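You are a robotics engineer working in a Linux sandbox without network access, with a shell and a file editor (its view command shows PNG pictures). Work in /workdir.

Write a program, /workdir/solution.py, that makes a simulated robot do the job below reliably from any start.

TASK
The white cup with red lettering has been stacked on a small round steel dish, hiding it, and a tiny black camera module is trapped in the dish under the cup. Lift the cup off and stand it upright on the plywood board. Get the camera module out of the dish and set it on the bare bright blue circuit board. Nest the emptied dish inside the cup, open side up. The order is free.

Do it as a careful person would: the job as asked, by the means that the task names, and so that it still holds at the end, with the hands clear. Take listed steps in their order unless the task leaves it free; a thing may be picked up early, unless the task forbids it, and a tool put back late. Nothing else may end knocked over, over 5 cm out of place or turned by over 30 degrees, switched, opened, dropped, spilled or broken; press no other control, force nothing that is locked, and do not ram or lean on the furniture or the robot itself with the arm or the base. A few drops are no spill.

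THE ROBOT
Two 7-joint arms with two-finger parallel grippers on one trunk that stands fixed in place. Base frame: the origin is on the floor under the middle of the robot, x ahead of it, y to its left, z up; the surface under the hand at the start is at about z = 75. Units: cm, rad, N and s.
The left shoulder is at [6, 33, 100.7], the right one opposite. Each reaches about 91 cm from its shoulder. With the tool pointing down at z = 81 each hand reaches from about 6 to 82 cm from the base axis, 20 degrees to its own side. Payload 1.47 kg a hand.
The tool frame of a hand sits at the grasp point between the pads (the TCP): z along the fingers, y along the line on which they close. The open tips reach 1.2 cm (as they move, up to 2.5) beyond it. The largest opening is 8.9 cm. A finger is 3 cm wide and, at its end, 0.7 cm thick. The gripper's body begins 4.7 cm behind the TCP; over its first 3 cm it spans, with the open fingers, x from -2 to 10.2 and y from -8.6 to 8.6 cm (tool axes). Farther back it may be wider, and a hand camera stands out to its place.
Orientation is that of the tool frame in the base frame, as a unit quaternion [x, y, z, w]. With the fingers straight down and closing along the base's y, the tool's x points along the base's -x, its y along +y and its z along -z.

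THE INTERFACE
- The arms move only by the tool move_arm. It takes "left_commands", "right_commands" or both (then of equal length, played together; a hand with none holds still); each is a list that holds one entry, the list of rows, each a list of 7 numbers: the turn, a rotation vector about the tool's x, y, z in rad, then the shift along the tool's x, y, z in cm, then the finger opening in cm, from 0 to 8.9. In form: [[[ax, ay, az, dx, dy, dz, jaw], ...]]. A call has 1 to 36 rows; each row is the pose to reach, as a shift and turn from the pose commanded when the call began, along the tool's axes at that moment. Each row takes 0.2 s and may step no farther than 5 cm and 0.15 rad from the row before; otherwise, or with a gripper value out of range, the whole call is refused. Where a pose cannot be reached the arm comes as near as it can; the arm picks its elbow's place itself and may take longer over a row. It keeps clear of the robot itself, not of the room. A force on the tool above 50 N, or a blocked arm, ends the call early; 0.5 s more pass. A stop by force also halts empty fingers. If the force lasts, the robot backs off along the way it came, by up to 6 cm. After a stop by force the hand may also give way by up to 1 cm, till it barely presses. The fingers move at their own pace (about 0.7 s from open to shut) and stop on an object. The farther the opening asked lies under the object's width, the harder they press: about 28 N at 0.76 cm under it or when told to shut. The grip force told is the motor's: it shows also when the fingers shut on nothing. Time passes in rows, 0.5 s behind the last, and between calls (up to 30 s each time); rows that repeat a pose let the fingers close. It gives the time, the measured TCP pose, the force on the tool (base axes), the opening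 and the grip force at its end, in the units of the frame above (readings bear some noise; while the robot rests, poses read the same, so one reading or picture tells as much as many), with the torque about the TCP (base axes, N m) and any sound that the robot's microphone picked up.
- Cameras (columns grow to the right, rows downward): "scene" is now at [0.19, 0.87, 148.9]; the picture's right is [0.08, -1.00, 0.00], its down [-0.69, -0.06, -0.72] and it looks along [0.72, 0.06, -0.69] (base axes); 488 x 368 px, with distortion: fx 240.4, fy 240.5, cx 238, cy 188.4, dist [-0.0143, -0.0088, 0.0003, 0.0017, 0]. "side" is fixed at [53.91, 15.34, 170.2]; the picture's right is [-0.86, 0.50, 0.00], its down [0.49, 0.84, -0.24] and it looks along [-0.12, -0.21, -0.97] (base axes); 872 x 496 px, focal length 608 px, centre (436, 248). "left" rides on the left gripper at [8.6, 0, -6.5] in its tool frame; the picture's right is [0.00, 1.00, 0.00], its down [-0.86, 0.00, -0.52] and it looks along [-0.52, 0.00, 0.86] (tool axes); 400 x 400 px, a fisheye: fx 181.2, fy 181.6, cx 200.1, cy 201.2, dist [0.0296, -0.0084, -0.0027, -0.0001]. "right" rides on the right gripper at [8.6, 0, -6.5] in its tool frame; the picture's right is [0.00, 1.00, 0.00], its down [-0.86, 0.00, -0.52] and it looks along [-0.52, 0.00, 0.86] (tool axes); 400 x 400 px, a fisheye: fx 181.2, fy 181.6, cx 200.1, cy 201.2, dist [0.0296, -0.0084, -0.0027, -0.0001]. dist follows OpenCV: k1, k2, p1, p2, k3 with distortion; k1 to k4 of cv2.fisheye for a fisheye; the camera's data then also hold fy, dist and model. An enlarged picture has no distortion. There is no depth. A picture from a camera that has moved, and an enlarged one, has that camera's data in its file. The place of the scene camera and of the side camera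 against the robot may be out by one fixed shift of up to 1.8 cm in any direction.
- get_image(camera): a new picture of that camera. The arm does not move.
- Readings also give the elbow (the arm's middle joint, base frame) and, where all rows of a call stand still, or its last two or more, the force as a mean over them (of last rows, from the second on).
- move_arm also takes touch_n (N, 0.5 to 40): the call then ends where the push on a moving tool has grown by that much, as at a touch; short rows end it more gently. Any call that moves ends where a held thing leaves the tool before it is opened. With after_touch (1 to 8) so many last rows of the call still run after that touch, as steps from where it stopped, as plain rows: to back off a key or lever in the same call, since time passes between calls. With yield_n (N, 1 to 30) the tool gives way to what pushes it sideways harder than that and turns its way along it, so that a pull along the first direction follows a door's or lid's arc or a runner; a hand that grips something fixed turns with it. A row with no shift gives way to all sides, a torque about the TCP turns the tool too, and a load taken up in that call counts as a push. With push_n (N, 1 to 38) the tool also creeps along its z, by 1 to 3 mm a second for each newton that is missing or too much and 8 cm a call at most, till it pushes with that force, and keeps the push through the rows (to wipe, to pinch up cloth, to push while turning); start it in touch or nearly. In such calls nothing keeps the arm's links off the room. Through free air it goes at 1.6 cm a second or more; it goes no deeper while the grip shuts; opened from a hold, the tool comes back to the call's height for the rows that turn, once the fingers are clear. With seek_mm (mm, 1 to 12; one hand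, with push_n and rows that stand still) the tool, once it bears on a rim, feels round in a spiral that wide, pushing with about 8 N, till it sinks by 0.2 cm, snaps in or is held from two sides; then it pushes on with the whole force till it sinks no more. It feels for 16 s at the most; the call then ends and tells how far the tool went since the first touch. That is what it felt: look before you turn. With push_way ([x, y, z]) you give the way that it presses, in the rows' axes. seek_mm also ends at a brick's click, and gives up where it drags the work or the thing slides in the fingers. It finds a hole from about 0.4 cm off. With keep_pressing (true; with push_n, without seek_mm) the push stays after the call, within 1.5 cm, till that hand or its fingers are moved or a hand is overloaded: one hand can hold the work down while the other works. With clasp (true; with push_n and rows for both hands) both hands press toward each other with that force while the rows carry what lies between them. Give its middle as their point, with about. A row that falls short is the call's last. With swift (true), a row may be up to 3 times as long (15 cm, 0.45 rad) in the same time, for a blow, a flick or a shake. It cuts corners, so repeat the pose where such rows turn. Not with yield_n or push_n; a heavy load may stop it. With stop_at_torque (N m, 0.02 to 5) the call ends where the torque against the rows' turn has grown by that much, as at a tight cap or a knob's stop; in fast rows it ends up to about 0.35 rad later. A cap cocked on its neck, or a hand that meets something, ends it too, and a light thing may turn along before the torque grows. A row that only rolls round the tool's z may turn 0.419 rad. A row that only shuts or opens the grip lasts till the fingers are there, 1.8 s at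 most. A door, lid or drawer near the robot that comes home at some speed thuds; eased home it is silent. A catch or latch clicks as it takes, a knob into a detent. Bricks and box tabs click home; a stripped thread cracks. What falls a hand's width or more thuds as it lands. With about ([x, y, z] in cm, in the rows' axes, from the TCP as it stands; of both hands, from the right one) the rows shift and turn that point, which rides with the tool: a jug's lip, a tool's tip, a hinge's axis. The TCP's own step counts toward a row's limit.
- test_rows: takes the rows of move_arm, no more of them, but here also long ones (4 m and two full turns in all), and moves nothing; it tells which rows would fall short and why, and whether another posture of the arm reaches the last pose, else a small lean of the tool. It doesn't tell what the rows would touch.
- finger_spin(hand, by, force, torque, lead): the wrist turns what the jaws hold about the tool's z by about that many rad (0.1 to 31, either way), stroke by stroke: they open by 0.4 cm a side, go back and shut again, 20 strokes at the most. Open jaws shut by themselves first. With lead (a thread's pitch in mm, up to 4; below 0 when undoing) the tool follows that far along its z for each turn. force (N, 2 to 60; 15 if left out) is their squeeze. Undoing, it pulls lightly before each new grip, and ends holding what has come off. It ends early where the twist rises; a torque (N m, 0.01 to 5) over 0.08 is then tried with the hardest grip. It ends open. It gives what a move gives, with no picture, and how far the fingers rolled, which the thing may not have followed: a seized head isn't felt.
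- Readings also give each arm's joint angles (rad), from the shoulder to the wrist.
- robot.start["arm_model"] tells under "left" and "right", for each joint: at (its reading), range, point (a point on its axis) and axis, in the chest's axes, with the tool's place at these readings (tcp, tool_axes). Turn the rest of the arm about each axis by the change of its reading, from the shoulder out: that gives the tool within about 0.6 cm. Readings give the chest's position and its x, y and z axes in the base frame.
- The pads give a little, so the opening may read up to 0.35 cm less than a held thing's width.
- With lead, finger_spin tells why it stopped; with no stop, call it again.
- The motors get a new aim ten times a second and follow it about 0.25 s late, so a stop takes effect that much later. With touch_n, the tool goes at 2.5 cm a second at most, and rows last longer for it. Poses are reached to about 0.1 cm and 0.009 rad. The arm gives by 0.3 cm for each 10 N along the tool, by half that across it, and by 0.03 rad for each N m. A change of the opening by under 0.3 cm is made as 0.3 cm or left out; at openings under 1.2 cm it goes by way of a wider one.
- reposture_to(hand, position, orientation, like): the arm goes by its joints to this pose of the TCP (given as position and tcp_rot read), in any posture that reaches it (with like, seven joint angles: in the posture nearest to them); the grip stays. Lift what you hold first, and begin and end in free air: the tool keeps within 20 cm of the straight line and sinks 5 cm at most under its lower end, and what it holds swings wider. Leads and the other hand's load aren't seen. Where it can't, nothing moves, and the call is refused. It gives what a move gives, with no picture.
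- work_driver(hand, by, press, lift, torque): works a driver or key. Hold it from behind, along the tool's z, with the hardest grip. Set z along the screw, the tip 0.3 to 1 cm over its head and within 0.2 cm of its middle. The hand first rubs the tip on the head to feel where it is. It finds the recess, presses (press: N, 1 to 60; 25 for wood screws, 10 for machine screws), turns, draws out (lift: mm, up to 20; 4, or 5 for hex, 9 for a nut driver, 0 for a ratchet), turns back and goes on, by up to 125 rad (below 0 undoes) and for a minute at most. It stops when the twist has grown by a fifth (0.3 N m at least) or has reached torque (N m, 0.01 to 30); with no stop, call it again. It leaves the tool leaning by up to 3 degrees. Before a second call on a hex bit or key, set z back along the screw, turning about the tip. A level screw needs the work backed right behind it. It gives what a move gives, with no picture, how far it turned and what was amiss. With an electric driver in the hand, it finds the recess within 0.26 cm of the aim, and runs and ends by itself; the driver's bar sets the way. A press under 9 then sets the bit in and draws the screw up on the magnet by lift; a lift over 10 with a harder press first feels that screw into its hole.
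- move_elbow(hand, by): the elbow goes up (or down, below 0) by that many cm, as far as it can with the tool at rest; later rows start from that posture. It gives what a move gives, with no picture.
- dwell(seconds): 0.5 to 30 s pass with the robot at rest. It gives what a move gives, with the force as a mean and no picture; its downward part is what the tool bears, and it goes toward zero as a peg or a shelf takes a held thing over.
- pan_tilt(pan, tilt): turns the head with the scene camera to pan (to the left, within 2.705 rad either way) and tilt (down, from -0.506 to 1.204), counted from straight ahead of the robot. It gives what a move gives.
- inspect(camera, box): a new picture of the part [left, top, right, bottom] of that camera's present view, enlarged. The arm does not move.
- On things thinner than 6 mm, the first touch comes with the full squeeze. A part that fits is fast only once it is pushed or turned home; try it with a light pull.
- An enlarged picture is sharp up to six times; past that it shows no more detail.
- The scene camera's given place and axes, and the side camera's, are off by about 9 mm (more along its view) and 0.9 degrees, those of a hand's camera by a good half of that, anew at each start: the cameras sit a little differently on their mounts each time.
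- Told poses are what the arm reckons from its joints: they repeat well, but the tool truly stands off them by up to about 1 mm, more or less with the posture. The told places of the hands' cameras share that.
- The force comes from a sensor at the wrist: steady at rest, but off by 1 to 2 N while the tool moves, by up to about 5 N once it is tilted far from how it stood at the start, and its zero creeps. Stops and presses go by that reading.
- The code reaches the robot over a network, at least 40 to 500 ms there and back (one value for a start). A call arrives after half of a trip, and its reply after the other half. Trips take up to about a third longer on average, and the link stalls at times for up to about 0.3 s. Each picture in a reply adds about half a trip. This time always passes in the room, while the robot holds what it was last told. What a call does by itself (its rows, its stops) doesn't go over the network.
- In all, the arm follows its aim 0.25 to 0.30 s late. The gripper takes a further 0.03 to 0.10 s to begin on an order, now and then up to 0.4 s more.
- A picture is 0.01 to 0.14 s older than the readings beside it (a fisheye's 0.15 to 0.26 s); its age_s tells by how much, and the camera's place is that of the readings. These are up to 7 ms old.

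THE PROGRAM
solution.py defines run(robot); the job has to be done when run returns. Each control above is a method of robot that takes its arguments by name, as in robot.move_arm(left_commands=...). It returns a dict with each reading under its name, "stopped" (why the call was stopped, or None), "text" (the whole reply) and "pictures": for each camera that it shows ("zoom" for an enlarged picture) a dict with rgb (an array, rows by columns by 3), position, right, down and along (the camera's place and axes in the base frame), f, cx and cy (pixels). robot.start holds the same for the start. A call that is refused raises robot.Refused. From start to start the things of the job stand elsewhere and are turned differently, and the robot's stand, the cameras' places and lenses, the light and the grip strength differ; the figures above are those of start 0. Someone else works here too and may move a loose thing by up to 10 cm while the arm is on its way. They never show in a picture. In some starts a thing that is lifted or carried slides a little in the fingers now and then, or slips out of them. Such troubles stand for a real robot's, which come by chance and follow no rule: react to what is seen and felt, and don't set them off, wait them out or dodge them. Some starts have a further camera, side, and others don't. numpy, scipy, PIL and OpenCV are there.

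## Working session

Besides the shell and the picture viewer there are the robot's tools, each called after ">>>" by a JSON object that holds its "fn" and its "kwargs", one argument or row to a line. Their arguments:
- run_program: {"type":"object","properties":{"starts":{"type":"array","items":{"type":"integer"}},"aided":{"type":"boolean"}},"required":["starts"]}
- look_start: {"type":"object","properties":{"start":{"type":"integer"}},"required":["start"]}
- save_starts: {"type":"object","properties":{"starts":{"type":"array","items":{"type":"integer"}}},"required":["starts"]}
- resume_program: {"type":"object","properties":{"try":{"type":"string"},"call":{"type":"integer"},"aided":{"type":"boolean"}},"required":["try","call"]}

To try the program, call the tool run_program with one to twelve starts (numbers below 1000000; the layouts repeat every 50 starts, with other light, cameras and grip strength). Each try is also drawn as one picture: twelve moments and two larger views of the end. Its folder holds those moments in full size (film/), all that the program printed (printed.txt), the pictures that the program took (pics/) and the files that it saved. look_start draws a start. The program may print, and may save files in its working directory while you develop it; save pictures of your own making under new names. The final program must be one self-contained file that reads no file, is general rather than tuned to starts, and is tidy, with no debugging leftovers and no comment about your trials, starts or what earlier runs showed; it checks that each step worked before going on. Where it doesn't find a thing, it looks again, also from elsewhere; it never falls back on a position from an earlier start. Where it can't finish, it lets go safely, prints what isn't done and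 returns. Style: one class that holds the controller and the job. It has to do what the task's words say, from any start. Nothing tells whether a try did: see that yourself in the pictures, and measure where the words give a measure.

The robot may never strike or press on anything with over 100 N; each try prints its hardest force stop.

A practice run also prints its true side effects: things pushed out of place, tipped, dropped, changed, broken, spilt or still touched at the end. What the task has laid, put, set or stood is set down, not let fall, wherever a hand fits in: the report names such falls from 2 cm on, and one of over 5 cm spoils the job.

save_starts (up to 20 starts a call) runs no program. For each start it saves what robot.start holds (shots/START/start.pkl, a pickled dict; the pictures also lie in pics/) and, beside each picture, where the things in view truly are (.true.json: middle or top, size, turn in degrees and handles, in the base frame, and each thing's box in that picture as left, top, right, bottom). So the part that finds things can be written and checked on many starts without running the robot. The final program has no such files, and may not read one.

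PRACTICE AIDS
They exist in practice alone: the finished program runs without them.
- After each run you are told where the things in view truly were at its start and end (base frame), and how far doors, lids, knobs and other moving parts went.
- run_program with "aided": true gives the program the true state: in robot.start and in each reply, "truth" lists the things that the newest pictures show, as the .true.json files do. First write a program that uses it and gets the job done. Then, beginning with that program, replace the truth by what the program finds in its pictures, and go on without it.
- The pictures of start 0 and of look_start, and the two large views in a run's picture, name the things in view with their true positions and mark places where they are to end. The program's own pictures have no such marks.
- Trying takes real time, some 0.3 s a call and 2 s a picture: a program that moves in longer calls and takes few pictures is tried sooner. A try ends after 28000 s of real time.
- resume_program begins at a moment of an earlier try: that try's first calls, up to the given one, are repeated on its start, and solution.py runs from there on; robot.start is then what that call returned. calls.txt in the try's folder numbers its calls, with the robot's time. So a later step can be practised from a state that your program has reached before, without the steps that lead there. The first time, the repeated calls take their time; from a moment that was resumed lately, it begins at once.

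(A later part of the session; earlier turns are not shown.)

>>> {"fn": "run_program", "kwargs": {
  "starts": [2048,2049,2050,2020,2030,2034,2001,2013,2022,2037,2039,2041]
}}

```text
start 2048: the program ran to its end; ended at 184 s after 117 calls; force stops 0; side effects: none; picture: runs/033_start2048/film.png
truly, at the start (base frame, cm): white tool cup middle [41.8, -17.0, 81.7], turned 90.0 degrees; plywood work board middle [32.9, 8.3, 75.4], turned 103.0 degrees; blue main board middle [60.8, -6.3, 75.3], turned -85.0 degrees; black board brush middle [50.5, 6.5, 75.8], turned 87.0 degrees; solder reel middle [59.0, 2.5, 76.3], turned 90.0 degrees; red screwdriver middle [52.5, 22.5, 75.6], turned 160.0 degrees
truly, at the end (base frame, cm): white tool cup middle [32.8, 8.3, 81.2], turned 121.0 degrees; plywood work board middle [32.9, 8.3, 75.4], turned 103.0 degrees; camera module middle [61.4, -6.4, 75.6], turned -169.0 degrees; blue main board middle [60.8, -6.3, 75.3], turned -85.0 degrees; steel parts dish middle [32.5, 8.0, 77.0], turned 124.0 degrees; tweezers leg middle [30.3, -45.0, 75.4], turned to -0.0 degrees (shut 0.0, open 5.0); steel tweezers middle [29.7, -44.0, 75.4], turned 90.0 degrees; red glue box middle [62.5, 41.0, 81.0], turned 95.0 degrees; pale phone mid-frame middle [54.0, -33.0, 75.3], turned 95.0 degrees; white adaptor box middle [51.5, -60.0, 78.0], turned 86.0 degrees; red tool kit box middle [64.0, 40.2, 77.1], turned 84.0 degrees; red screwdriver middle [52.5, 22.5, 75.6], turned 160.0 degrees; small white cable box middle [66.5, -49.5, 76.5], turned 162.0 degrees
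truly, parts that move: tweezers leg turns from 0 (shut) to 5 (open) degrees: -0 at the start, -0 to -0 on the way, -0 at the end
Done.

start 2049: the program ran to its end; ended at 153 s after 116 calls; force stops 0; side effects: none; picture: runs/033_start2049/film.png
truly, at the start (base frame, cm): white tool cup middle [41.8, -12.0, 81.7], turned 90.0 degrees; plywood work board middle [38.2, 18.3, 75.4], turned 98.0 degrees; blue main board middle [33.2, -5.8, 75.1], turned 179.0 degrees; pale phone mid-frame middle [54.0, -28.0, 75.3], turned 95.0 degrees; tweezers leg middle [30.3, -40.0, 75.4], turned to -0.0 degrees (shut 0.0, open 5.0); black board brush middle [50.5, 11.5, 75.8], turned 87.0 degrees; steel tweezers middle [29.7, -39.0, 75.4], turned 90.0 degrees; iron stand middle [73.3, -10.3, 79.2], turned 90.0 degrees; solder reel middle [59.0, 7.5, 76.3], turned 90.0 degrees; small white cable box middle [66.5, -44.5, 76.5], turned 162.0 degrees
truly, at the end (base frame, cm): white tool cup middle [38.0, 18.3, 81.2], turned 121.0 degrees; plywood work board middle [38.2, 18.3, 75.4], turned 98.0 degrees; camera module middle [33.3, -6.3, 75.6], turned 134.0 degrees; blue main board middle [33.2, -5.8, 75.1], turned 179.0 degrees; steel parts dish middle [37.5, 18.2, 77.0], turned 119.0 degrees; tweezers leg middle [30.3, -40.0, 75.4], turned to -0.0 degrees (shut 0.0, open 5.0); steel tweezers middle [29.7, -39.0, 75.4], turned 90.0 degrees; white adaptor box middle [51.5, -55.0, 78.0], turned 86.0 degrees; red glue box middle [62.5, 46.0, 81.0], turned 95.0 degrees; pale phone mid-frame middle [54.0, -28.0, 75.3], turned 95.0 degrees; red screwdriver middle [52.5, 27.5, 75.6], turned 160.0 degrees; red tool kit box middle [64.0, 45.2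, 77.1], turned 84.0 degrees; small white cable box middle [66.5, -44.5, 76.5], turned 162.0 degrees
truly, parts that move: tweezers leg turns from 0 (shut) to 5 (open) degrees: -0 at the start, -0 to -0 on the way, -0 at the end; phone louder key slides from 0 (shut) to 1 (open) mm: -0 at the start, -0 to -0 on the way, -0 at the end; phone quieter key slides from 0 (shut) to 1 (open) mm: -0 at the start, -0 to -0 on the way, -0 at the end
Done.

start 2050: the program ran to its end; ended at 160 s after 124 calls; force stops 0; side effects: none; picture: runs/033_start2050/film.png
truly, at the start (base frame, cm): white tool cup middle [51.8, -12.0, 81.7], turned 90.0 degrees; plywood work board middle [52.0, 15.0, 75.4], turned 90.0 degrees; blue main board middle [49.3, -4.0, 75.1], turned -101.0 degrees
truly, at the end (base frame, cm): white tool cup middle [52.1, 14.9, 81.2], turned 114.0 degrees; plywood work board middle [52.0, 15.0, 75.4], turned 90.0 degrees; camera module middle [49.7, -4.0, 75.6], turned 124.0 degrees; blue main board middle [49.3, -4.0, 75.1], turned -101.0 degrees; steel parts dish middle [51.8, 14.9, 77.0], turned 114.0 degrees; steel tweezers middle [39.7, -39.0, 75.4], turned 90.0 degrees; tweezers leg middle [40.3, -40.0, 75.4], turned to -0.0 degrees (shut 0.0, open 5.0); white adaptor box middle [61.5, -55.0, 78.0], turned 86.0 degrees; pale phone mid-frame middle [64.0, -28.0, 75.3], turned 95.0 degrees
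truly, parts that move: tweezers leg turns from 0 (shut) to 5 (open) degrees: -0 at the start, -0 to -0 on the way, -0 at the end
Done.

start 2020: the program ran to its end; ended at 223 s after 131 calls; force stops 0; side effects: none; picture: runs/033_start2020/film.png
truly, at the start (base frame, cm): white tool cup middle [51.8, -12.0, 81.7], turned 90.0 degrees; plywood work board middle [47.9, 9.5, 75.4], turned -82.0 degrees; blue main board middle [81.3, 3.2, 75.3], turned -92.0 degrees; tweezers leg middle [40.3, -40.0, 75.4], turned to -0.0 degrees (shut 0.0, open 5.0); steel tweezers middle [39.7, -39.0, 75.4], turned 90.0 degrees; black board brush middle [60.5, 11.5, 75.8], turned 87.0 degrees; pale phone mid-frame middle [64.0, -28.0, 75.3], turned 95.0 degrees
truly, at the end (base frame, cm): white tool cup middle [47.9, 9.4, 81.2], turned 111.0 degrees; plywood work board middle [47.9, 9.5, 75.4], turned -82.0 degrees; camera module middle [81.7, 3.2, 75.6], turned 68.0 degrees; blue main board middle [81.3, 3.2, 75.3], turned -92.0 degrees; steel parts dish middle [47.2, 9.3, 77.0], turned 112.0 degrees; steel tweezers middle [39.7, -39.0, 75.4], turned 90.0 degrees; tweezers leg middle [40.3, -40.0, 75.4], turned to -0.0 degrees (shut 0.0, open 5.0); white adaptor box middle [61.5, -55.0, 78.0], turned 86.0 degrees; pale phone mid-frame middle [64.0, -28.0, 75.3], turned 95.0 degrees
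truly, parts that move: tweezers leg turns from 0 (shut) to 5 (open) degrees: -0 at the start, -0 to -0 on the way, -0 at the end
Done.

start 2030: the program ran to its end; ended at 231 s after 130 calls; force stops 0; side effects: none; picture: runs/033_start2030/film.png
truly, at the start (base frame, cm): white tool cup middle [51.8, -17.0, 81.7], turned 90.0 degrees; plywood work board middle [43.6, 29.5, 75.4], turned 122.0 degrees; blue main board middle [83.9, -5.0, 75.1], turned -177.0 degrees; steel parts dish middle [51.8, -17.0, 75.7], turned 90.0 degrees; steel tweezers middle [39.7, -44.0, 75.4], turned 90.0 degrees; tweezers leg middle [40.3, -45.0, 75.4], turned to -0.0 degrees (shut 0.0, open 5.0); pale phone mid-frame middle [64.0, -33.0, 75.3], turned 95.0 degrees
truly, at the end (base frame, cm): white tool cup middle [43.4, 29.6, 81.2], turned 130.0 degrees; plywood work board middle [43.6, 29.5, 75.4], turned 122.0 degrees; blue main board middle [83.9, -5.1, 75.1], turned -177.0 degrees; steel parts dish middle [43.1, 29.2, 77.0], turned 131.0 degrees; steel tweezers middle [39.7, -44.0, 75.4], turned 90.0 degrees; tweezers leg middle [40.3, -45.0, 75.4], turned to -0.0 degrees (shut 0.0, open 5.0); pale phone mid-frame middle [64.0, -33.0, 75.3], turned 95.0 degrees; white adaptor box middle [61.5, -60.0, 78.0], turned 86.0 degrees
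truly, parts that move: tweezers leg turns from 0 (shut) to 5 (open) degrees: -0 at the start, -0 to -0 on the way, -0 at the end; phone louder key slides from 0 (shut) to 1 (open) mm: -0 at the start, -0 to -0 on the way, -0 at the end; phone quieter key slides from 0 (shut) to 1 (open) mm: -0 at the start, -0 to -0 on the way, -0 at the end
Done.

start 2034: the program ran to its end; ended at 226 s after 121 calls; force stops 0; side effects: none; picture: runs/033_start2034/film.png
truly, at the start (base frame, cm): white tool cup middle [46.8, -12.0, 81.7], turned 90.0 degrees; plywood work board middle [36.0, 4.4, 75.4], turned -92.0 degrees; blue main board middle [79.2, 2.7, 75.2], turned -99.0 degrees; black board brush middle [55.5, 11.5, 75.8], turned 87.0 degrees; solder reel middle [64.0, 7.5, 76.3], turned 90.0 degrees; steel tweezers middle [34.7, -39.0, 75.4], turned 90.0 degrees; tweezers leg middle [35.3, -40.0, 75.4], turned to -0.0 degrees (shut 0.0, open 5.0)
truly, at the end (base frame, cm): white tool cup middle [35.9, 4.1, 81.2], turned 113.0 degrees; plywood work board middle [36.0, 4.4, 75.4], turned -92.0 degrees; camera module middle [79.7, 2.6, 75.5], turned 158.0 degrees; blue main board middle [79.2, 2.7, 75.1], turned -99.0 degrees; steel parts dish middle [35.4, 4.5, 77.0], turned 95.0 degrees; tweezers leg middle [35.3, -40.0, 75.4], turned to -0.0 degrees (shut 0.0, open 5.0); steel tweezers middle [34.7, -39.0, 75.4], turned 90.0 degrees; white adaptor box middle [56.5, -55.0, 78.0], turned 86.0 degrees; red glue box middle [67.5, 46.0, 81.0], turned 95.0 degrees; pale phone mid-frame middle [59.0, -28.0, 75.3], turned 95.0 degrees; red screwdriver middle [57.5, 27.5, 75.6], turned 160.0 degrees
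truly, parts that move: tweezers leg turns from 0 (shut) to 5 (open) degrees: -0 at the start, -0 to -0 on the way, -0 at the end; phone louder key slides from 0 (shut) to 1 (open) mm: -0 at the start, -0 to -0 on the way, -0 at the end
Done.

start 2001: the program ran to its end; ended at 185 s after 122 calls; force stops 0; side effects: none; picture: runs/033_start2001/film.png
truly, at the start (base frame, cm): white tool cup middle [46.8, -12.0, 81.7], turned 90.0 degrees; plywood work board middle [40.2, 13.4, 75.4], turned -107.0 degrees; blue main board middle [56.1, -3.8, 75.1], turned 115.0 degrees; black board brush middle [55.5, 11.5, 75.8], turned 87.0 degrees; solder reel middle [64.0, 7.5, 76.3], turned 90.0 degrees; red screwdriver middle [57.5, 27.5, 75.6], turned 160.0 degrees
truly, at the end (base frame, cm): white tool cup middle [40.3, 13.5, 81.2], turned 116.0 degrees; plywood work board middle [40.2, 13.4, 75.4], turned -107.0 degrees; camera module middle [55.8, -4.1, 75.5], turned 121.0 degrees; blue main board middle [56.1, -3.8, 75.1], turned 115.0 degrees; steel parts dish middle [39.9, 13.4, 77.0], turned 118.0 degrees; tweezers leg middle [35.3, -40.0, 75.4], turned to -0.0 degrees (shut 0.0, open 5.0); steel tweezers middle [34.7, -39.0, 75.4], turned 90.0 degrees; white adaptor box middle [56.5, -55.0, 78.0], turned 86.0 degrees; red glue box middle [67.5, 46.0, 81.0], turned 95.0 degrees; pale phone mid-frame middle [59.0, -28.0, 75.3], turned 95.0 degrees; red screwdriver middle [57.5, 27.5, 75.6], turned 160.0 degrees
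truly, parts that move: tweezers leg turns from 0 (shut) to 5 (open) degrees: -0 at the start, -0 to -0 on the way, -0 at the end
Done.

start 2013: the program ran to its end; ended at 248 s after 152 calls; force stops 0; side effects: none; picture: runs/033_start2013/film.png
truly, at the start (base frame, cm): white tool cup middle [46.8, -12.0, 81.7], turned 90.0 degrees; plywood work board middle [36.1, 13.9, 75.4], turned 75.0 degrees; blue main board middle [56.2, -2.3, 75.1], turned -175.0 degrees; black board brush middle [55.5, 11.5, 75.8], turned 87.0 degrees; steel tweezers middle [34.7, -39.0, 75.4], turned 90.0 degrees; tweezers leg middle [35.3, -40.0, 75.4], turned to -0.0 degrees (shut 0.0, open 5.0)
truly, at the end (base frame, cm): white tool cup middle [36.4, 13.9, 81.2], turned 120.0 degrees; plywood work board middle [36.1, 13.9, 75.4], turned 75.0 degrees; camera module middle [56.3, -3.0, 75.6], turned 120.0 degrees; blue main board middle [56.2, -2.3, 75.1], turned -175.0 degrees; steel parts dish middle [35.8, 14.1, 77.0], turned 58.0 degrees; tweezers leg middle [35.3, -40.0, 75.4], turned to -0.0 degrees (shut 0.0, open 5.0); steel tweezers middle [34.7, -39.0, 75.4], turned 90.0 degrees; white adaptor box middle [56.5, -55.0, 78.0], turned 86.0 degrees; red glue box middle [67.5, 46.0, 81.0], turned 95.0 degrees; pale phone mid-frame middle [59.0, -28.0, 75.3], turned 95.0 degrees; red screwdriver middle [57.5, 27.5, 75.6], turned 160.0 degrees
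truly, parts that move: tweezers leg turns from 0 (shut) to 5 (open) degrees: -0 at the start, -0 to -0 on the way, -0 at the end
Trouble: the dish is not in the fingers.
Trouble: the dish is not in the fingers.
Done.

start 2022: the program ran to its end; ended at 203 s after 126 calls; force stops 0; side effects: none; picture: runs/033_start2022/film.png
truly, at the start (base frame, cm): white tool cup middle [46.8, -12.0, 81.7], turned 90.0 degrees; plywood work board middle [35.1, 29.0, 75.4], turned 112.0 degrees; blue main board middle [55.9, -9.8, 75.1], turned -160.0 degrees; tweezers leg middle [35.3, -40.0, 75.4], turned to -0.0 degrees (shut 0.0, open 5.0); steel tweezers middle [34.7, -39.0, 75.4], turned 90.0 degrees; pale phone mid-frame middle [59.0, -28.0, 75.3], turned 95.0 degrees; black board brush middle [55.5, 11.5, 75.8], turned 87.0 degrees; white adaptor box middle [56.5, -55.0, 78.0], turned 86.0 degrees; solder reel middle [64.0, 7.5, 76.3], turned 90.0 degrees
truly, at the end (base frame, cm): white tool cup middle [35.0, 28.9, 81.2], turned 145.0 degrees; plywood work board middle [35.1, 29.0, 75.4], turned 112.0 degrees; camera module middle [56.1, -10.3, 75.5], turned 114.0 degrees; blue main board middle [55.9, -9.8, 75.1], turned -160.0 degrees; steel parts dish middle [34.6, 29.1, 77.0], turned 134.0 degrees; tweezers leg middle [35.3, -40.0, 75.4], turned to -0.0 degrees (shut 0.0, open 5.0); steel tweezers middle [34.7, -39.0, 75.4], turned 90.0 degrees; white adaptor box middle [56.5, -55.0, 78.0], turned 86.0 degrees; red glue box middle [67.5, 46.0, 81.0], turned 95.0 degrees; pale phone mid-frame middle [59.0, -28.0, 75.3], turned 95.0 degrees; red screwdriver middle [57.5, 27.5, 75.6], turned 160.0 degrees
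truly, parts that move: tweezers leg turns from 0 (shut) to 5 (open) degrees: -0 at the start, -0 to -0 on the way, -0 at the end; phone louder key slides from 0 (shut) to 1 (open) mm: -0 at the start, -0 to -0 on the way, -0 at the end
Done.

start 2037: the program ran to its end; ended at 171 s after 123 calls; force stops 0; side effects: none; picture: runs/033_start2037/film.png
truly, at the start (base frame, cm): white tool cup middle [41.8, -17.0, 81.7], turned 90.0 degrees; plywood work board middle [27.7, 25.2, 75.4], turned 78.0 degrees; blue main board middle [58.9, -4.4, 75.1], turned 93.0 degrees; black board brush middle [50.5, 6.5, 75.8], turned 87.0 degrees; red screwdriver middle [52.5, 22.5, 75.6], turned 160.0 degrees; solder reel middle [59.0, 2.5, 76.3], turned 90.0 degrees
truly, at the end (base frame, cm): white tool cup middle [27.7, 25.0, 81.2], turned 135.0 degrees; plywood work board middle [27.7, 25.2, 75.4], turned 78.0 degrees; blue main board middle [58.8, -4.4, 75.1], turned 93.0 degrees; steel parts dish middle [27.2, 24.5, 77.0], turned 134.0 degrees; tweezers leg middle [30.3, -45.0, 75.4], turned to -0.0 degrees (shut 0.0, open 5.0); steel tweezers middle [29.7, -44.0, 75.4], turned 90.0 degrees; red glue box middle [62.5, 41.0, 81.0], turned 95.0 degrees; pale phone mid-frame middle [54.0, -33.0, 75.3], turned 95.0 degrees; white adaptor box middle [51.5, -60.0, 78.0], turned 86.0 degrees; red tool kit box middle [64.0, 40.2, 77.1], turned 84.0 degrees; red screwdriver middle [52.5, 22.5, 75.6], turned 160.0 degrees; small white cable box middle [66.5, -49.5, 76.5], turned 162.0 degrees
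truly, parts that move: tweezers leg turns from 0 (shut) to 5 (open) degrees: -0 at the start, -0 to -0 on the way, -0 at the end; phone louder key slides from 0 (shut) to 1 (open) mm: -0 at the start, -0 to -0 on the way, -0 at the end; phone quieter key slides from 0 (shut) to 1 (open) mm: -0 at the start, -0 to -0 on the way, -0 at the end
Done.

start 2039: the program ran to its end; ended at 239 s after 129 calls; force stops 0; side effects: none; picture: runs/033_start2039/film.png
truly, at the start (base frame, cm): white tool cup middle [41.8, -17.0, 81.7], turned 90.0 degrees; plywood work board middle [31.6, 26.2, 75.4], turned 141.0 degrees; blue main board middle [73.1, -5.3, 75.1], turned 165.0 degrees; black board brush middle [50.5, 6.5, 75.8], turned 87.0 degrees; red screwdriver middle [52.5, 22.5, 75.6], turned 160.0 degrees; solder reel middle [59.0, 2.5, 76.3], turned 90.0 degrees; dark phone mid-frame middle [64.0, 19.5, 75.3], turned 82.0 degrees
truly, at the end (base frame, cm): white tool cup middle [31.7, 26.1, 81.2], turned 130.0 degrees; plywood work board middle [31.6, 26.2, 75.4], turned 141.0 degrees; camera module middle [73.1, -5.9, 75.6], turned 129.0 degrees; blue main board middle [73.1, -5.3, 75.1], turned 165.0 degrees; steel parts dish middle [31.3, 25.9, 77.0], turned 42.0 degrees; tweezers leg middle [30.3, -45.0, 75.4], turned to -0.0 degrees (shut 0.0, open 5.0); steel tweezers middle [29.7, -44.0, 75.4], turned 90.0 degrees; red glue box middle [62.5, 41.0, 81.0], turned 95.0 degrees; pale phone mid-frame middle [54.0, -33.0, 75.3], turned 95.0 degrees; white adaptor box middle [51.5, -60.0, 78.0], turned 86.0 degrees; red tool kit box middle [64.0, 40.2, 77.1], turned 84.0 degrees; red screwdriver middle [52.5, 22.5, 75.6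], turned 160.0 degrees
truly, parts that move: tweezers leg turns from 0 (shut) to 5 (open) degrees: -0 at the start, -0 to -0 on the way, -0 at the end; phone louder key slides from 0 (shut) to 1 (open) mm: -0 at the start, -0 to -0 on the way, -0 at the end; phone quieter key slides from 0 (shut) to 1 (open) mm: -0 at the start, -0 to -0 on the way, -0 at the end; phone power key slides from 0 (shut) to 1 (open) mm: -0 at the start, -0 to -0 on the way, -0 at the end; far board screw turns from 0 (shut) to 360 (open) degrees: 0 at the start, 0 to 0 on the way, 0 at the end
Done.

start 2041: the program ran to its end; ended at 156 s after 115 calls; force stops 0; side effects: none; picture: runs/033_start2041/film.png
truly, at the start (base frame, cm): white tool cup middle [46.8, -17.0, 81.7], turned 90.0 degrees; plywood work board middle [32.5, 2.0, 75.4], turned -101.0 degrees; blue main board middle [73.6, -22.6, 75.1], turned 86.0 degrees
truly, at the end (base frame, cm): white tool cup middle [32.4, 2.0, 81.2], turned 152.0 degrees; plywood work board middle [32.5, 2.0, 75.4], turned -101.0 degrees; blue main board middle [73.5, -22.6, 75.1], turned 86.0 degrees; steel parts dish middle [32.0, 1.9, 77.0], turned 122.0 degrees; tweezers leg middle [35.3, -45.0, 75.4], turned to -0.0 degrees (shut 0.0, open 5.0); steel tweezers middle [34.7, -44.0, 75.4], turned 90.0 degrees; pale phone mid-frame middle [59.0, -33.0, 75.3], turned 95.0 degrees; red glue box middle [67.5, 41.0, 81.0], turned 95.0 degrees; white adaptor box middle [56.5, -60.0, 78.0], turned 86.0 degrees; red screwdriver middle [57.5, 22.5, 75.6], turned 160.0 degrees
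truly, parts that move: tweezers leg turns from 0 (shut) to 5 (open) degrees: -0 at the start, -0 to -0 on the way, -0 at the end; phone louder key slides from 0 (shut) to 1 (open) mm: -0 at the start, -0 to -0 on the way, -0 at the end; red main switch turns from -12 (shut) to 12 (open) degrees: 12 at the start, 12 to 12 on the way, 12 at the end; right socket switch turns from -12 (shut) to 12 (open) degrees: -12 at the start, -12 to -12 on the way, -12 at the end
Done.
```

```bash
cd /workdir && cmp solution.py dev/main.py && echo same; for s in 2030 2037 2041; do d=$(ls -d runs/033_start$s*); echo $d; cat $d/printed.txt; ls $d/pics | grep -v json | tail -14; done
```

```text
same
runs/033_start2030
Done.
130_left.png
140_left.png
141_zoom.png
142_zoom.png
143_left.png
144_zoom.png
145_left.png
148_right.png
149_zoom.png
150_zoom.png
152_zoom.png
155_left.png
156_zoom.png
157_zoom.png
runs/033_start2037
Done.
121_right.png
131_right.png
132_zoom.png
133_zoom.png
134_right.png
135_zoom.png
136_right.png
138_right.png
139_zoom.png
140_zoom.png
141_zoom.png
144_right.png
145_zoom.png
146_zoom.png
runs/033_start2041
Done.
110_right.png
120_right.png
121_zoom.png
122_zoom.png
123_right.png
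124_zoom.png
125_right.png
127_right.png
128_zoom.png
129_zoom.png
130_zoom.png
133_right.png
134_zoom.png
135_zoom.png
```

```bash
cd /workdir && sed -n 1,420p solution.py
```

```text
"""Stand the cup on the plywood, set the camera module on the blue board and nest the dish in the cup.

Everything is found with the two hand cameras. Lengths are in cm and angles in rad. A thing's pose is
[x, y, height of its top, direction]. A hand's attitude is a yaw (its camera sits opposite that heading)
and a lean (the level direction in which its fingers point, times the angle from the vertical).
"""

import cv2
import numpy as np
from scipy import ndimage
from scipy.optimize import least_squares
from scipy.spatial.transform import Rotation

TABLE = 75.0
WORK_AREA = np.array([55.0, 5.0]), np.array([42.0, 50.0])
TRAVEL_Z = TABLE + 20.0
CARRY_Z = TABLE + 2.3
ATTEMPTS = 8

CUP, DISH, MODULE, PLYWOOD, BOARD = "cup", "dish", "camera module", "plywood", "blue board"
HEIGHT = {CUP: 10.5, DISH: 1.4, MODULE: 0.8, PLYWOOD: 0.9, BOARD: 0.3}
RADIUS = {CUP: 4.82, DISH: 3.26}
SIZE = {MODULE: (1.2, 1.2), PLYWOOD: (26.6, 10.8), BOARD: (8.4, 4.4)}
MODULE_SIDE = (0.7, 1.2)
# Ways to roll the module by the face it shows: quarter turns from its direction, tilt to take it, tilt to set it down.
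ROLLS = {"lens": [], "side": [(0, 0.95, 0.0), (2, 0.0, 0.95)], "back": [(k, 1.05, -0.45) for k in range(4)]}
FLOOR = 0.4
DISH_FLOOR_RADIUS, DISH_BASE_RADIUS = 2.55, 2.8

SIDE = {"left": 1, "right": -1}
UPRIGHT = np.zeros(2)
WRIST = 0.75 * np.pi
TIP, WIDE_TIP = 2.5, 1.9
PAD = 1.5
EMPTY = 0.25
# The undersides of the gripper in its tool frame: x from, x to, half width, z.
GRIPPER = np.array([(x, y, z)
                    for x0, x1, half, z in ((-PAD, PAD, 1.9, TIP), (-2, 2, 3.5, -0.5), (-2.5, 2.5, 7, -3),
                                            (0, 11, 3.5, -4), (-4, 4, 7, -7), (-5, 5, 5, -13), (-6, 6, 6, -20),
                                            (-12, 12, 8, -25))
                    for x in np.linspace(x0, x1, 5) for y in np.linspace(-half, half, 7)])
# Where each hand's camera surveys from: x, y to its own side, height over the table, wrist angle.
SURVEY = ((36, 20, 36, 1.05), (52, 6, 32, 2.1), (70, 10, 30, 3.3), (50, 26, 27, 4.55))
# The places above which a lost thing is looked for; between them they cover the work area.
SWEEP = np.array([(34, -18), (34, 5), (34, 28), (54, 28), (54, 5), (54, -18), (74, -18), (74, 5)])


class Job:
    def __init__(self, robot):
        self.robot = robot
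        self.state = dict(robot.start)
        self.hand = "left"
        self.jaw = {hand: 0.0 for hand in SIDE}
        self.load = None
        self.things = {}
        self.cup_lifted = self.cup_shifted = self.dish_upturned = self.dish_nested = False
        self.module_face, self.rolls_left = "lens", 6
        self.surveyed, self.looks = [], []
        self.heights = self.bare_board = self.plywood_view = None
        self.mishaps = []
        self.area = self.grid(*WORK_AREA, 0.3)
        self.mount = {hand: np.zeros(6) for hand in SIDE}
        self.white = {hand: np.ones(3) for hand in SIDE}
        self.nominal, self.shoulder = {}, {}
        for hand in SIDE:
            picture, model = robot.start["pictures"][hand], robot.start["arm_model"][hand]
            position, rotation = self.pose(hand)
            self.nominal[hand] = (rotation.inv().apply(picture["position"] - position),
                                  rotation.inv().apply([picture["right"], picture["down"], picture["along"]]))
            joints = np.array(model["point"])
            axis, tool = np.array(model["tool_axes"])[:, 2], model["tcp"] - joints[5]
            self.shoulder[hand] = joints[1] + robot.start["chest position"]
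            self.arm_length = np.linalg.norm(joints[3] - joints[1]) + np.linalg.norm(joints[5] - joints[3])
            self.tool_length, self.wrist_offset = abs(tool @ axis), np.linalg.norm(np.cross(tool, axis))

    # Geometry

    @staticmethod
    def heading(angle):
        return np.stack([np.cos(angle), np.sin(angle)], -1)

    def compass(self, count):
        """Level directions spread evenly round the circle."""
        return self.heading(np.arange(count) * 2 * np.pi / count)

    @staticmethod
    def distance(a, b):
        return np.linalg.norm(np.asarray(a)[..., :2] - np.asarray(b)[..., :2], axis=-1)

    @staticmethod
    def ramp(value, low, high):
        return np.clip((value - low) / (high - low), 0, 1)

    @staticmethod
    def grid(centre, half, cell):
        steps = [np.arange(-round(h / cell), round(h / cell) + 1) * cell for h in np.broadcast_to(half, 2)]
        return np.stack(np.meshgrid(*steps, indexing="ij"), -1) + centre[:2]

    @staticmethod
    def orientation(yaw, lean=UPRIGHT):
        return (Rotation.from_rotvec([lean[1], -lean[0], 0]) * Rotation.from_rotvec([0, 0, yaw])
                * Rotation.from_quat([0, 1, 0, 0]))

    @staticmethod
    def round_brush(size):
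        return cv2.getStructuringElement(cv2.MORPH_ELLIPSE, (size, size))

    def inset(self, pose, size, xy):
        """How far points lie inside a rectangle."""
        offsets = xy[..., :2] - pose[:2]
        return np.minimum(size[0] / 2 - np.abs(offsets @ self.heading(pose[3])),
                          size[1] / 2 - np.abs(offsets @ self.heading(pose[3] + np.pi / 2)))

    # The arms

    def call(self, control, **arguments):
        reply = getattr(self.robot, control)(**arguments)
        self.state.update(reply)
        return reply

    def pose(self, hand=None):
        hand = hand or self.hand
        return np.array(self.state[hand + "_position"], float), Rotation.from_quat(self.state[hand + "_tcp_rot"])

    def opening(self):
        return self.state[self.hand + "_opening"]

    def bearing(self, point):
        return np.arctan2(*(point[:2] - self.shoulder[self.hand][:2])[::-1])

    def yaw_at(self, point, wrist=WRIST):
        """The yaw at a point for a wrist angle from 0 to 2 pi, which is about the last joint's range."""
        return self.bearing(point) + SIDE[self.hand] * wrist

    def attitude(self):
        position, rotation = self.pose()
        axis = rotation.apply([0, 0, 1])
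        sideways = max(np.hypot(*axis[:2]), 1e-9)
        lean = axis[:2] / sideways * np.arctan2(sideways, -axis[2])
        across = (Rotation.from_rotvec([-lean[1], lean[0], 0]) * rotation).apply([0, 1, 0])
        yaw = np.arctan2(-across[0], across[1])
        expected = self.yaw_at(position, np.pi + self.state[self.hand + "_joint angles"][6])
        return yaw + 2 * np.pi * round((expected - yaw) / (2 * np.pi)), lean

    def slack(self, position, lean=UPRIGHT, hand=None):
        """How far a tool position lies within the arm's reach, neither stretched nor folded."""
        shoulder = self.shoulder[hand or self.hand]
        axis = self.orientation(0, lean).apply([0, 0, 1])
        flange = position - self.tool_length * axis - shoulder
        along = flange @ axis
        across = np.linalg.norm(flange - along * axis) - self.wrist_offset
        return min(self.arm_length - 2.2 - np.hypot(along, across), np.hypot(*flange[:2]) - 23 - 10 * np.hypot(*lean))

    def send(self, rows, **options):
        rows = [[float(value) for value in row] + [self.jaw[self.hand]] for row in rows]
        stopped = self.call("move_arm", **{self.hand + "_commands": [rows]}, **options)["stopped"]
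        if self.load and self.opening() < EMPTY:
            raise RuntimeError(f"the {self.load['name']} is not in the fingers")
        return stopped

    def move(self, position, yaw=None, lean=None, step=4.0, **options):
        """Move in a straight line and settle; with touch_n, tells whether something was touched."""
        yaw = self.attitude()[0] if yaw is None else yaw
        lean = self.attitude()[1] if lean is None else lean
        for _ in range(12):
            start, rotation = self.pose()
            yaw0, lean0 = self.attitude()
            turn = abs(yaw - yaw0) + np.linalg.norm(lean - lean0)
            count = int(max(1, np.ceil(np.linalg.norm(position - start) / step), np.ceil(turn / 0.12)))
            rows = []
            for t in np.arange(1, min(count, 24 if turn > 2.8 else 34) + 1) / count:
                goal = self.orientation(yaw0 + t * (yaw - yaw0), lean0 + t * (lean - lean0))
                rows.append([*(rotation.inv() * goal).as_rotvec(), *rotation.inv().apply(t * (position - start))])
            last = len(rows) == count
            stopped = self.send(rows + rows[-1:] * 2 * last, **options)
            if stopped and not options:
                raise RuntimeError(stopped)
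            if stopped or last:
                return bool(stopped)
        raise RuntimeError("the arm does not follow")

    def settle(self, position, yaw, lean=UPRIGHT, step=4.0):
        """Move exactly to a pose in free air."""
        for _ in range(2):
            if np.linalg.norm(self.pose()[0] - position) > 0.12 or abs(self.attitude()[0] - yaw) > 0.02 \
                    or np.linalg.norm(self.attitude()[1] - lean) > 0.012:
                self.move(position, yaw, lean, step)
        if np.linalg.norm(self.pose()[0] - position) > 0.5:
            raise RuntimeError("the arm falls short")

    def rise(self, z=TRAVEL_Z):
        position = self.pose()[0]
        if position[2] < z - 0.3:
            self.move(np.r_[position[:2], z], step=1.5 if self.load else 4.0)

    def swing(self, position, yaw, lean):
        """Move by the joints, so that the elbow stays in line with the hand instead of straying into the room."""
        side, bearing, joints = SIDE[self.hand], self.bearing(position), list(self.state[self.hand + "_joint angles"])
        joints[0], joints[2], joints[4], joints[6] = -side * bearing, 0, 0, side * (yaw - bearing) - np.pi
        try:
            stopped = self.call("reposture_to", hand=self.hand, position=position.tolist(),
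                                orientation=self.orientation(yaw, lean).as_quat().tolist(),
                                like=[float(angle) for angle in joints])["stopped"]
        except self.robot.Refused:
            self.move(position, yaw, lean)
        else:
            if stopped:
                raise RuntimeError(stopped)

    def travel(self, position, yaw, lean=UPRIGHT):
        """Go to a pose over the top of everything on the table."""
        above = np.r_[position[:2], max(position[2], TRAVEL_Z)]
        while self.slack(above, lean) < -1 and self.distance(above, self.shoulder[self.hand]) > 40:
            above[:2] -= 0.5 * self.heading(self.bearing(above))
        if self.distance(self.pose()[0], position) > 0.5 or abs(self.attitude()[0] - yaw) > 0.05:
            self.rise()
            if self.load:
                self.move(above, yaw, lean, step=2)
            else:
                self.swing(above, yaw, lean)
        self.settle(position, yaw, lean, step=2 if self.load else 4)

    def lower(self, position, beyond, touch, step=0.12):
        """Feel down to a position and a little beyond; gives how far above it something was touched, or None."""
        yaw, lean = self.attitude()
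        if self.pose()[0][2] > position[2] + 1.2:
            self.move(position + [0, 0, 0.8], yaw, lean, 0.5, touch_n=max(touch, 2))
        for _ in range(4):
            before = self.pose()[0][2]
            if not self.move(position - [0, 0, beyond], yaw, lean, step, touch_n=touch):
                return None
            z = self.pose()[0][2]
            if z < position[2] + 0.35 or before - z < 0.15:
                break
        return z - position[2]

    def set_jaw(self, opening):
        self.jaw[self.hand] = float(opening)
        self.send([np.zeros(6)] * 2)

    def park(self):
        position = np.array([38.0, SIDE[self.hand] * 40, TABLE + 35])
        if self.distance(self.pose()[0], position) > 2:
            self.travel(position, self.yaw_at(position))

    def take(self, hand):
        if hand != self.hand:
            self.park()
            self.hand = hand

    def take_hand_for(self, *names):
        """Work with the hand that reaches these things best, keeping the present one if it does well."""
        def margin(hand):
            worst = min(self.slack(np.r_[self.things[name][:2], TRAVEL_Z], hand=hand) for name in names)
            return min(worst, 4) + 0.5 * (hand == self.hand)
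        self.take(max(SIDE, key=margin))

    # The cameras

    def view(self, picture):
        position, rotation = self.pose()
        rgb = picture["rgb"].astype(np.float32)
        brightness = rgb.max(-1)
        return dict(picture, rgb=rgb, level=np.percentile(brightness[brightness > min(20, brightness.mean())], 60),
                    hand=self.hand, tcp=position, rotation=rotation, opening=self.opening())

    def look(self):
        view = self.view(self.call("get_image", camera=self.hand)["pictures"][self.hand])
        self.looks = self.looks[-7:] + [view]
        return view

    def zoom(self, pose, radius):
        """An enlarged view of a circle around a thing."""
        whole = self.view(self.robot.start["pictures"][self.hand])
        ring = np.c_[pose[:2] + radius * self.compass(16), np.full(16, pose[2])]
        pixels = np.stack(self.project(whole, ring)[:2], -1)
        half = np.clip(np.ptp(pixels, axis=0).max() / 2, 34, 120)
        middle = np.clip((pixels.min(0) + pixels.max(0)) / 2, half, np.array(whole["rgb"].shape[1::-1]) - half)
        box = [int(edge) for edge in (*(middle - half), *(middle + half))]
        return self.view(self.call("inspect", camera=self.hand, box=box)["pictures"]["zoom"])

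    def hover(self, point):
        """Bring the camera straight above a point, or as near to that as the arm reaches."""
        for wrist, tilt in ((WRIST, 0), (np.pi, 0), (1.0, 0), (np.pi, 0.25), (np.pi, 0.5)):
            yaw = self.yaw_at(point, wrist)
            lean = -tilt * self.heading(yaw)
            position = np.r_[point[:2] - self.orientation(yaw, lean).apply(self.nominal[self.hand][0])[:2], TRAVEL_Z]
            if self.slack(position, lean) >= 0:
                break
        else:
            position[:2] = self.shoulder[self.hand][:2] + self.heading(self.bearing(point)) * 80
            while self.slack(position, lean) < 0:
                position[:2] -= self.heading(self.bearing(point))
        if np.linalg.norm(self.pose()[0] - position) > 1.5 or abs(self.attitude()[0] - yaw) > 0.1:
            self.travel(position, yaw, lean)

    def camera(self, view, mount=None):
        """Place and axes (rows: right, down, along) of the camera that took a view."""
        mount = self.mount[view["hand"]] if mount is None else mount
        place, axes = self.nominal[view["hand"]]
        return (view["tcp"] + view["rotation"].apply(place + mount[:3]),
                (view["rotation"] * Rotation.from_rotvec(mount[3:])).apply(axes))

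    def project(self, view, points):
        """Column, row and angle off the camera's axis of points in a view."""
        place, axes = self.camera(view)
        x, y, z = np.moveaxis((points - place) @ axes.T, -1, 0)
        radius = np.hypot(x, y) + 1e-9
        angle = np.arctan2(radius, z)
        if view.get("model") == "fisheye":
            scale = angle * np.polyval([*view["dist"][::-1], 1], angle ** 2) / radius
        else:
            scale = 1 / np.maximum(z, 1e-3)
        return view["f"] * scale * x + view["cx"], view.get("fy", view["f"]) * scale * y + view["cy"], angle

    def hidden(self, view, points):
        """Which points the gripper hides from its own camera."""
        to_tool = view["rotation"].as_matrix()
        place = (self.camera(view)[0] - view["tcp"]) @ to_tool
        ray = (points - view["tcp"]) @ to_tool - place
        reach = (PAD - place[0]) / np.minimum(ray[..., 0], -1e-6)
        y, z = np.abs(place[1] + reach * ray[..., 1]), place[2] + reach * ray[..., 2]
        return (z < TIP + 0.3) & (y < view["opening"] / 2 + 1.2 + 1.4 * np.maximum(0, 1 - z))

    def colours(self, view, xy, z, blur=0.7):
        """Balanced logarithmic colours of points on a level plane, and which of them are in sight."""
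        points = np.dstack([xy, np.full(xy.shape[:2], z)])
        u, v, angle = self.project(view, points)
        height, width = view["rgb"].shape[:2]
        seen = (u > 1) & (v > 1) & (u < width - 2) & (v < height - 2) & (angle < 1.1) & ~self.hidden(view, points)
        rgb = cv2.remap(view["rgb"], u.astype(np.float32), v.astype(np.float32), cv2.INTER_LINEAR)
        rgb = cv2.GaussianBlur(rgb, (0, 0), blur) / self.white[view["hand"]] / view["level"]
        return np.log(rgb + 0.03).astype(np.float32), seen

    def balance(self, views):
        """Take the camera's colour cast from the white body of the gripper."""
        strip = np.concatenate([view["rgb"][-40:, 160:240].reshape(-1, 3) for view in views])
        body = strip[(strip.max(1) > 0.6 * np.percentile(strip.max(1), 95)) & (strip.max(1) < 250)]
        if len(body) > 200:
            self.white[self.hand] = np.median(body / body.mean(1, keepdims=True), 0)

    def match_table(self, views, window):
        """Pairs of sight lines, in their cameras' axes, that meet the same spot of the table's pattern."""
        cell = 0.15
        xy = self.grid(WORK_AREA[0], (32, 42), cell)
        plans, matches = [], []
        for view in views:
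            colours, seen = self.colours(view, xy, TABLE, 1.0)
            place = self.camera(view)[0]
            seen &= self.distance(xy, place) < 1.1 * (place[2] - TABLE)
            grey = colours.mean(-1)
            grey = np.clip(128 + 180 * (grey - cv2.GaussianBlur(grey, (0, 0), 8)), 0, 255).astype(np.uint8)
            plans.append((view, grey, cv2.erode(seen.astype(np.uint8), np.ones((21, 21)))))
        for i, (view_a, a, seen_a) in enumerate(plans):
            for view_b, b, seen_b in plans[:i]:
                corners = cv2.goodFeaturesToTrack(a, 150, 0.02, 12, mask=seen_a & seen_b, blockSize=9)
                if corners is None:
                    continue
                options = {"winSize": (window, window), "maxLevel": 1}
                there = cv2.calcOpticalFlowPyrLK(a, b, corners, None, **options)[0]
                back, found, error = cv2.calcOpticalFlowPyrLK(b, a, there, None, **options)
                good = (np.linalg.norm(back - corners, axis=-1) < 0.5) & (found > 0) & (error < 20)
                pair = []
                for view, pixels in ((view_a, corners[good]), (view_b, there[good])):
                    place, axes = self.camera(view)
                    points = np.c_[xy[0, 0] + cell * pixels[:, ::-1], np.full(len(pixels), TABLE)]
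                    pair.append((view, (points - place) @ axes.T))
                matches.append(pair)
        return matches

    def calibrate(self, views):
        """Find how the camera really sits on the hand, so that its views of the table agree."""
        def misfit(mount, matches):
            gaps = [mount / [15, 15, 15, 0.3, 0.3, 0.3]]
            for pair in matches:
                hits = []
                for view, rays in pair:
                    place, axes = self.camera(view, mount)
                    rays = rays @ axes
                    hits.append(place[:2] + rays[:, :2] * (TABLE - place[2]) / rays[:, 2:])
                gaps.append((hits[0] - hits[1]).ravel())
            return np.concatenate(gaps)

        self.mount[self.hand] = np.zeros(6)
        for window in (41, 21):
            matches = self.match_table(views, window)
            for scale in (0.3, 0.04):
                fit = least_squares(misfit, self.mount[self.hand], args=(matches,), loss="cauchy", f_scale=scale,
                                    x_scale=[1, 1, 1, 0.02, 0.02, 0.02])
                self.mount[self.hand] = fit.x
        if len(fit.fun) < 150 or np.median(np.abs(fit.fun)) > 0.15:
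            raise RuntimeError(f"the views of the {self.hand} camera do not agree")

    # What the things look like

    def grey(self, colours):
        return self.ramp(np.ptp(colours, axis=-1), 0.26, 0.12)

    def black(self, colours):
        return self.ramp(colours.max(-1), -0.1, -0.35) * self.ramp(np.ptp(colours, axis=-1), 0.22, 0.1)

    def colourless(self, colours):
        return self.ramp(np.ptp(colours, axis=-1), 0.13, 0.07)

    def dull(self, colours):
        colours = cv2.medianBlur(colours, 5)
        return self.colourless(colours) * self.ramp(colours.max(-1), 0.05, -0.15)

    def blue(self, colours):
        red, green, blue = np.moveaxis(colours, -1, 0)
        return self.ramp(green - red, 0.3, 0.6) * self.ramp(np.abs(blue - green - 0.33), 0.3, 0.15)

    def cool(self, colours):
        return self.ramp(colours[..., 0] - colours[..., 1:].min(-1), 0.2, 0.08)

    def wood(self, colours):
        red, green, blue = np.moveaxis(colours, -1, 0)
        match = np.exp(-((red - green - 0.41) / 0.13) ** 2 - ((green - blue - 0.31) / 0.11) ** 2)
        return (2 * match - 1) * (1 - self.grey(colours))
```

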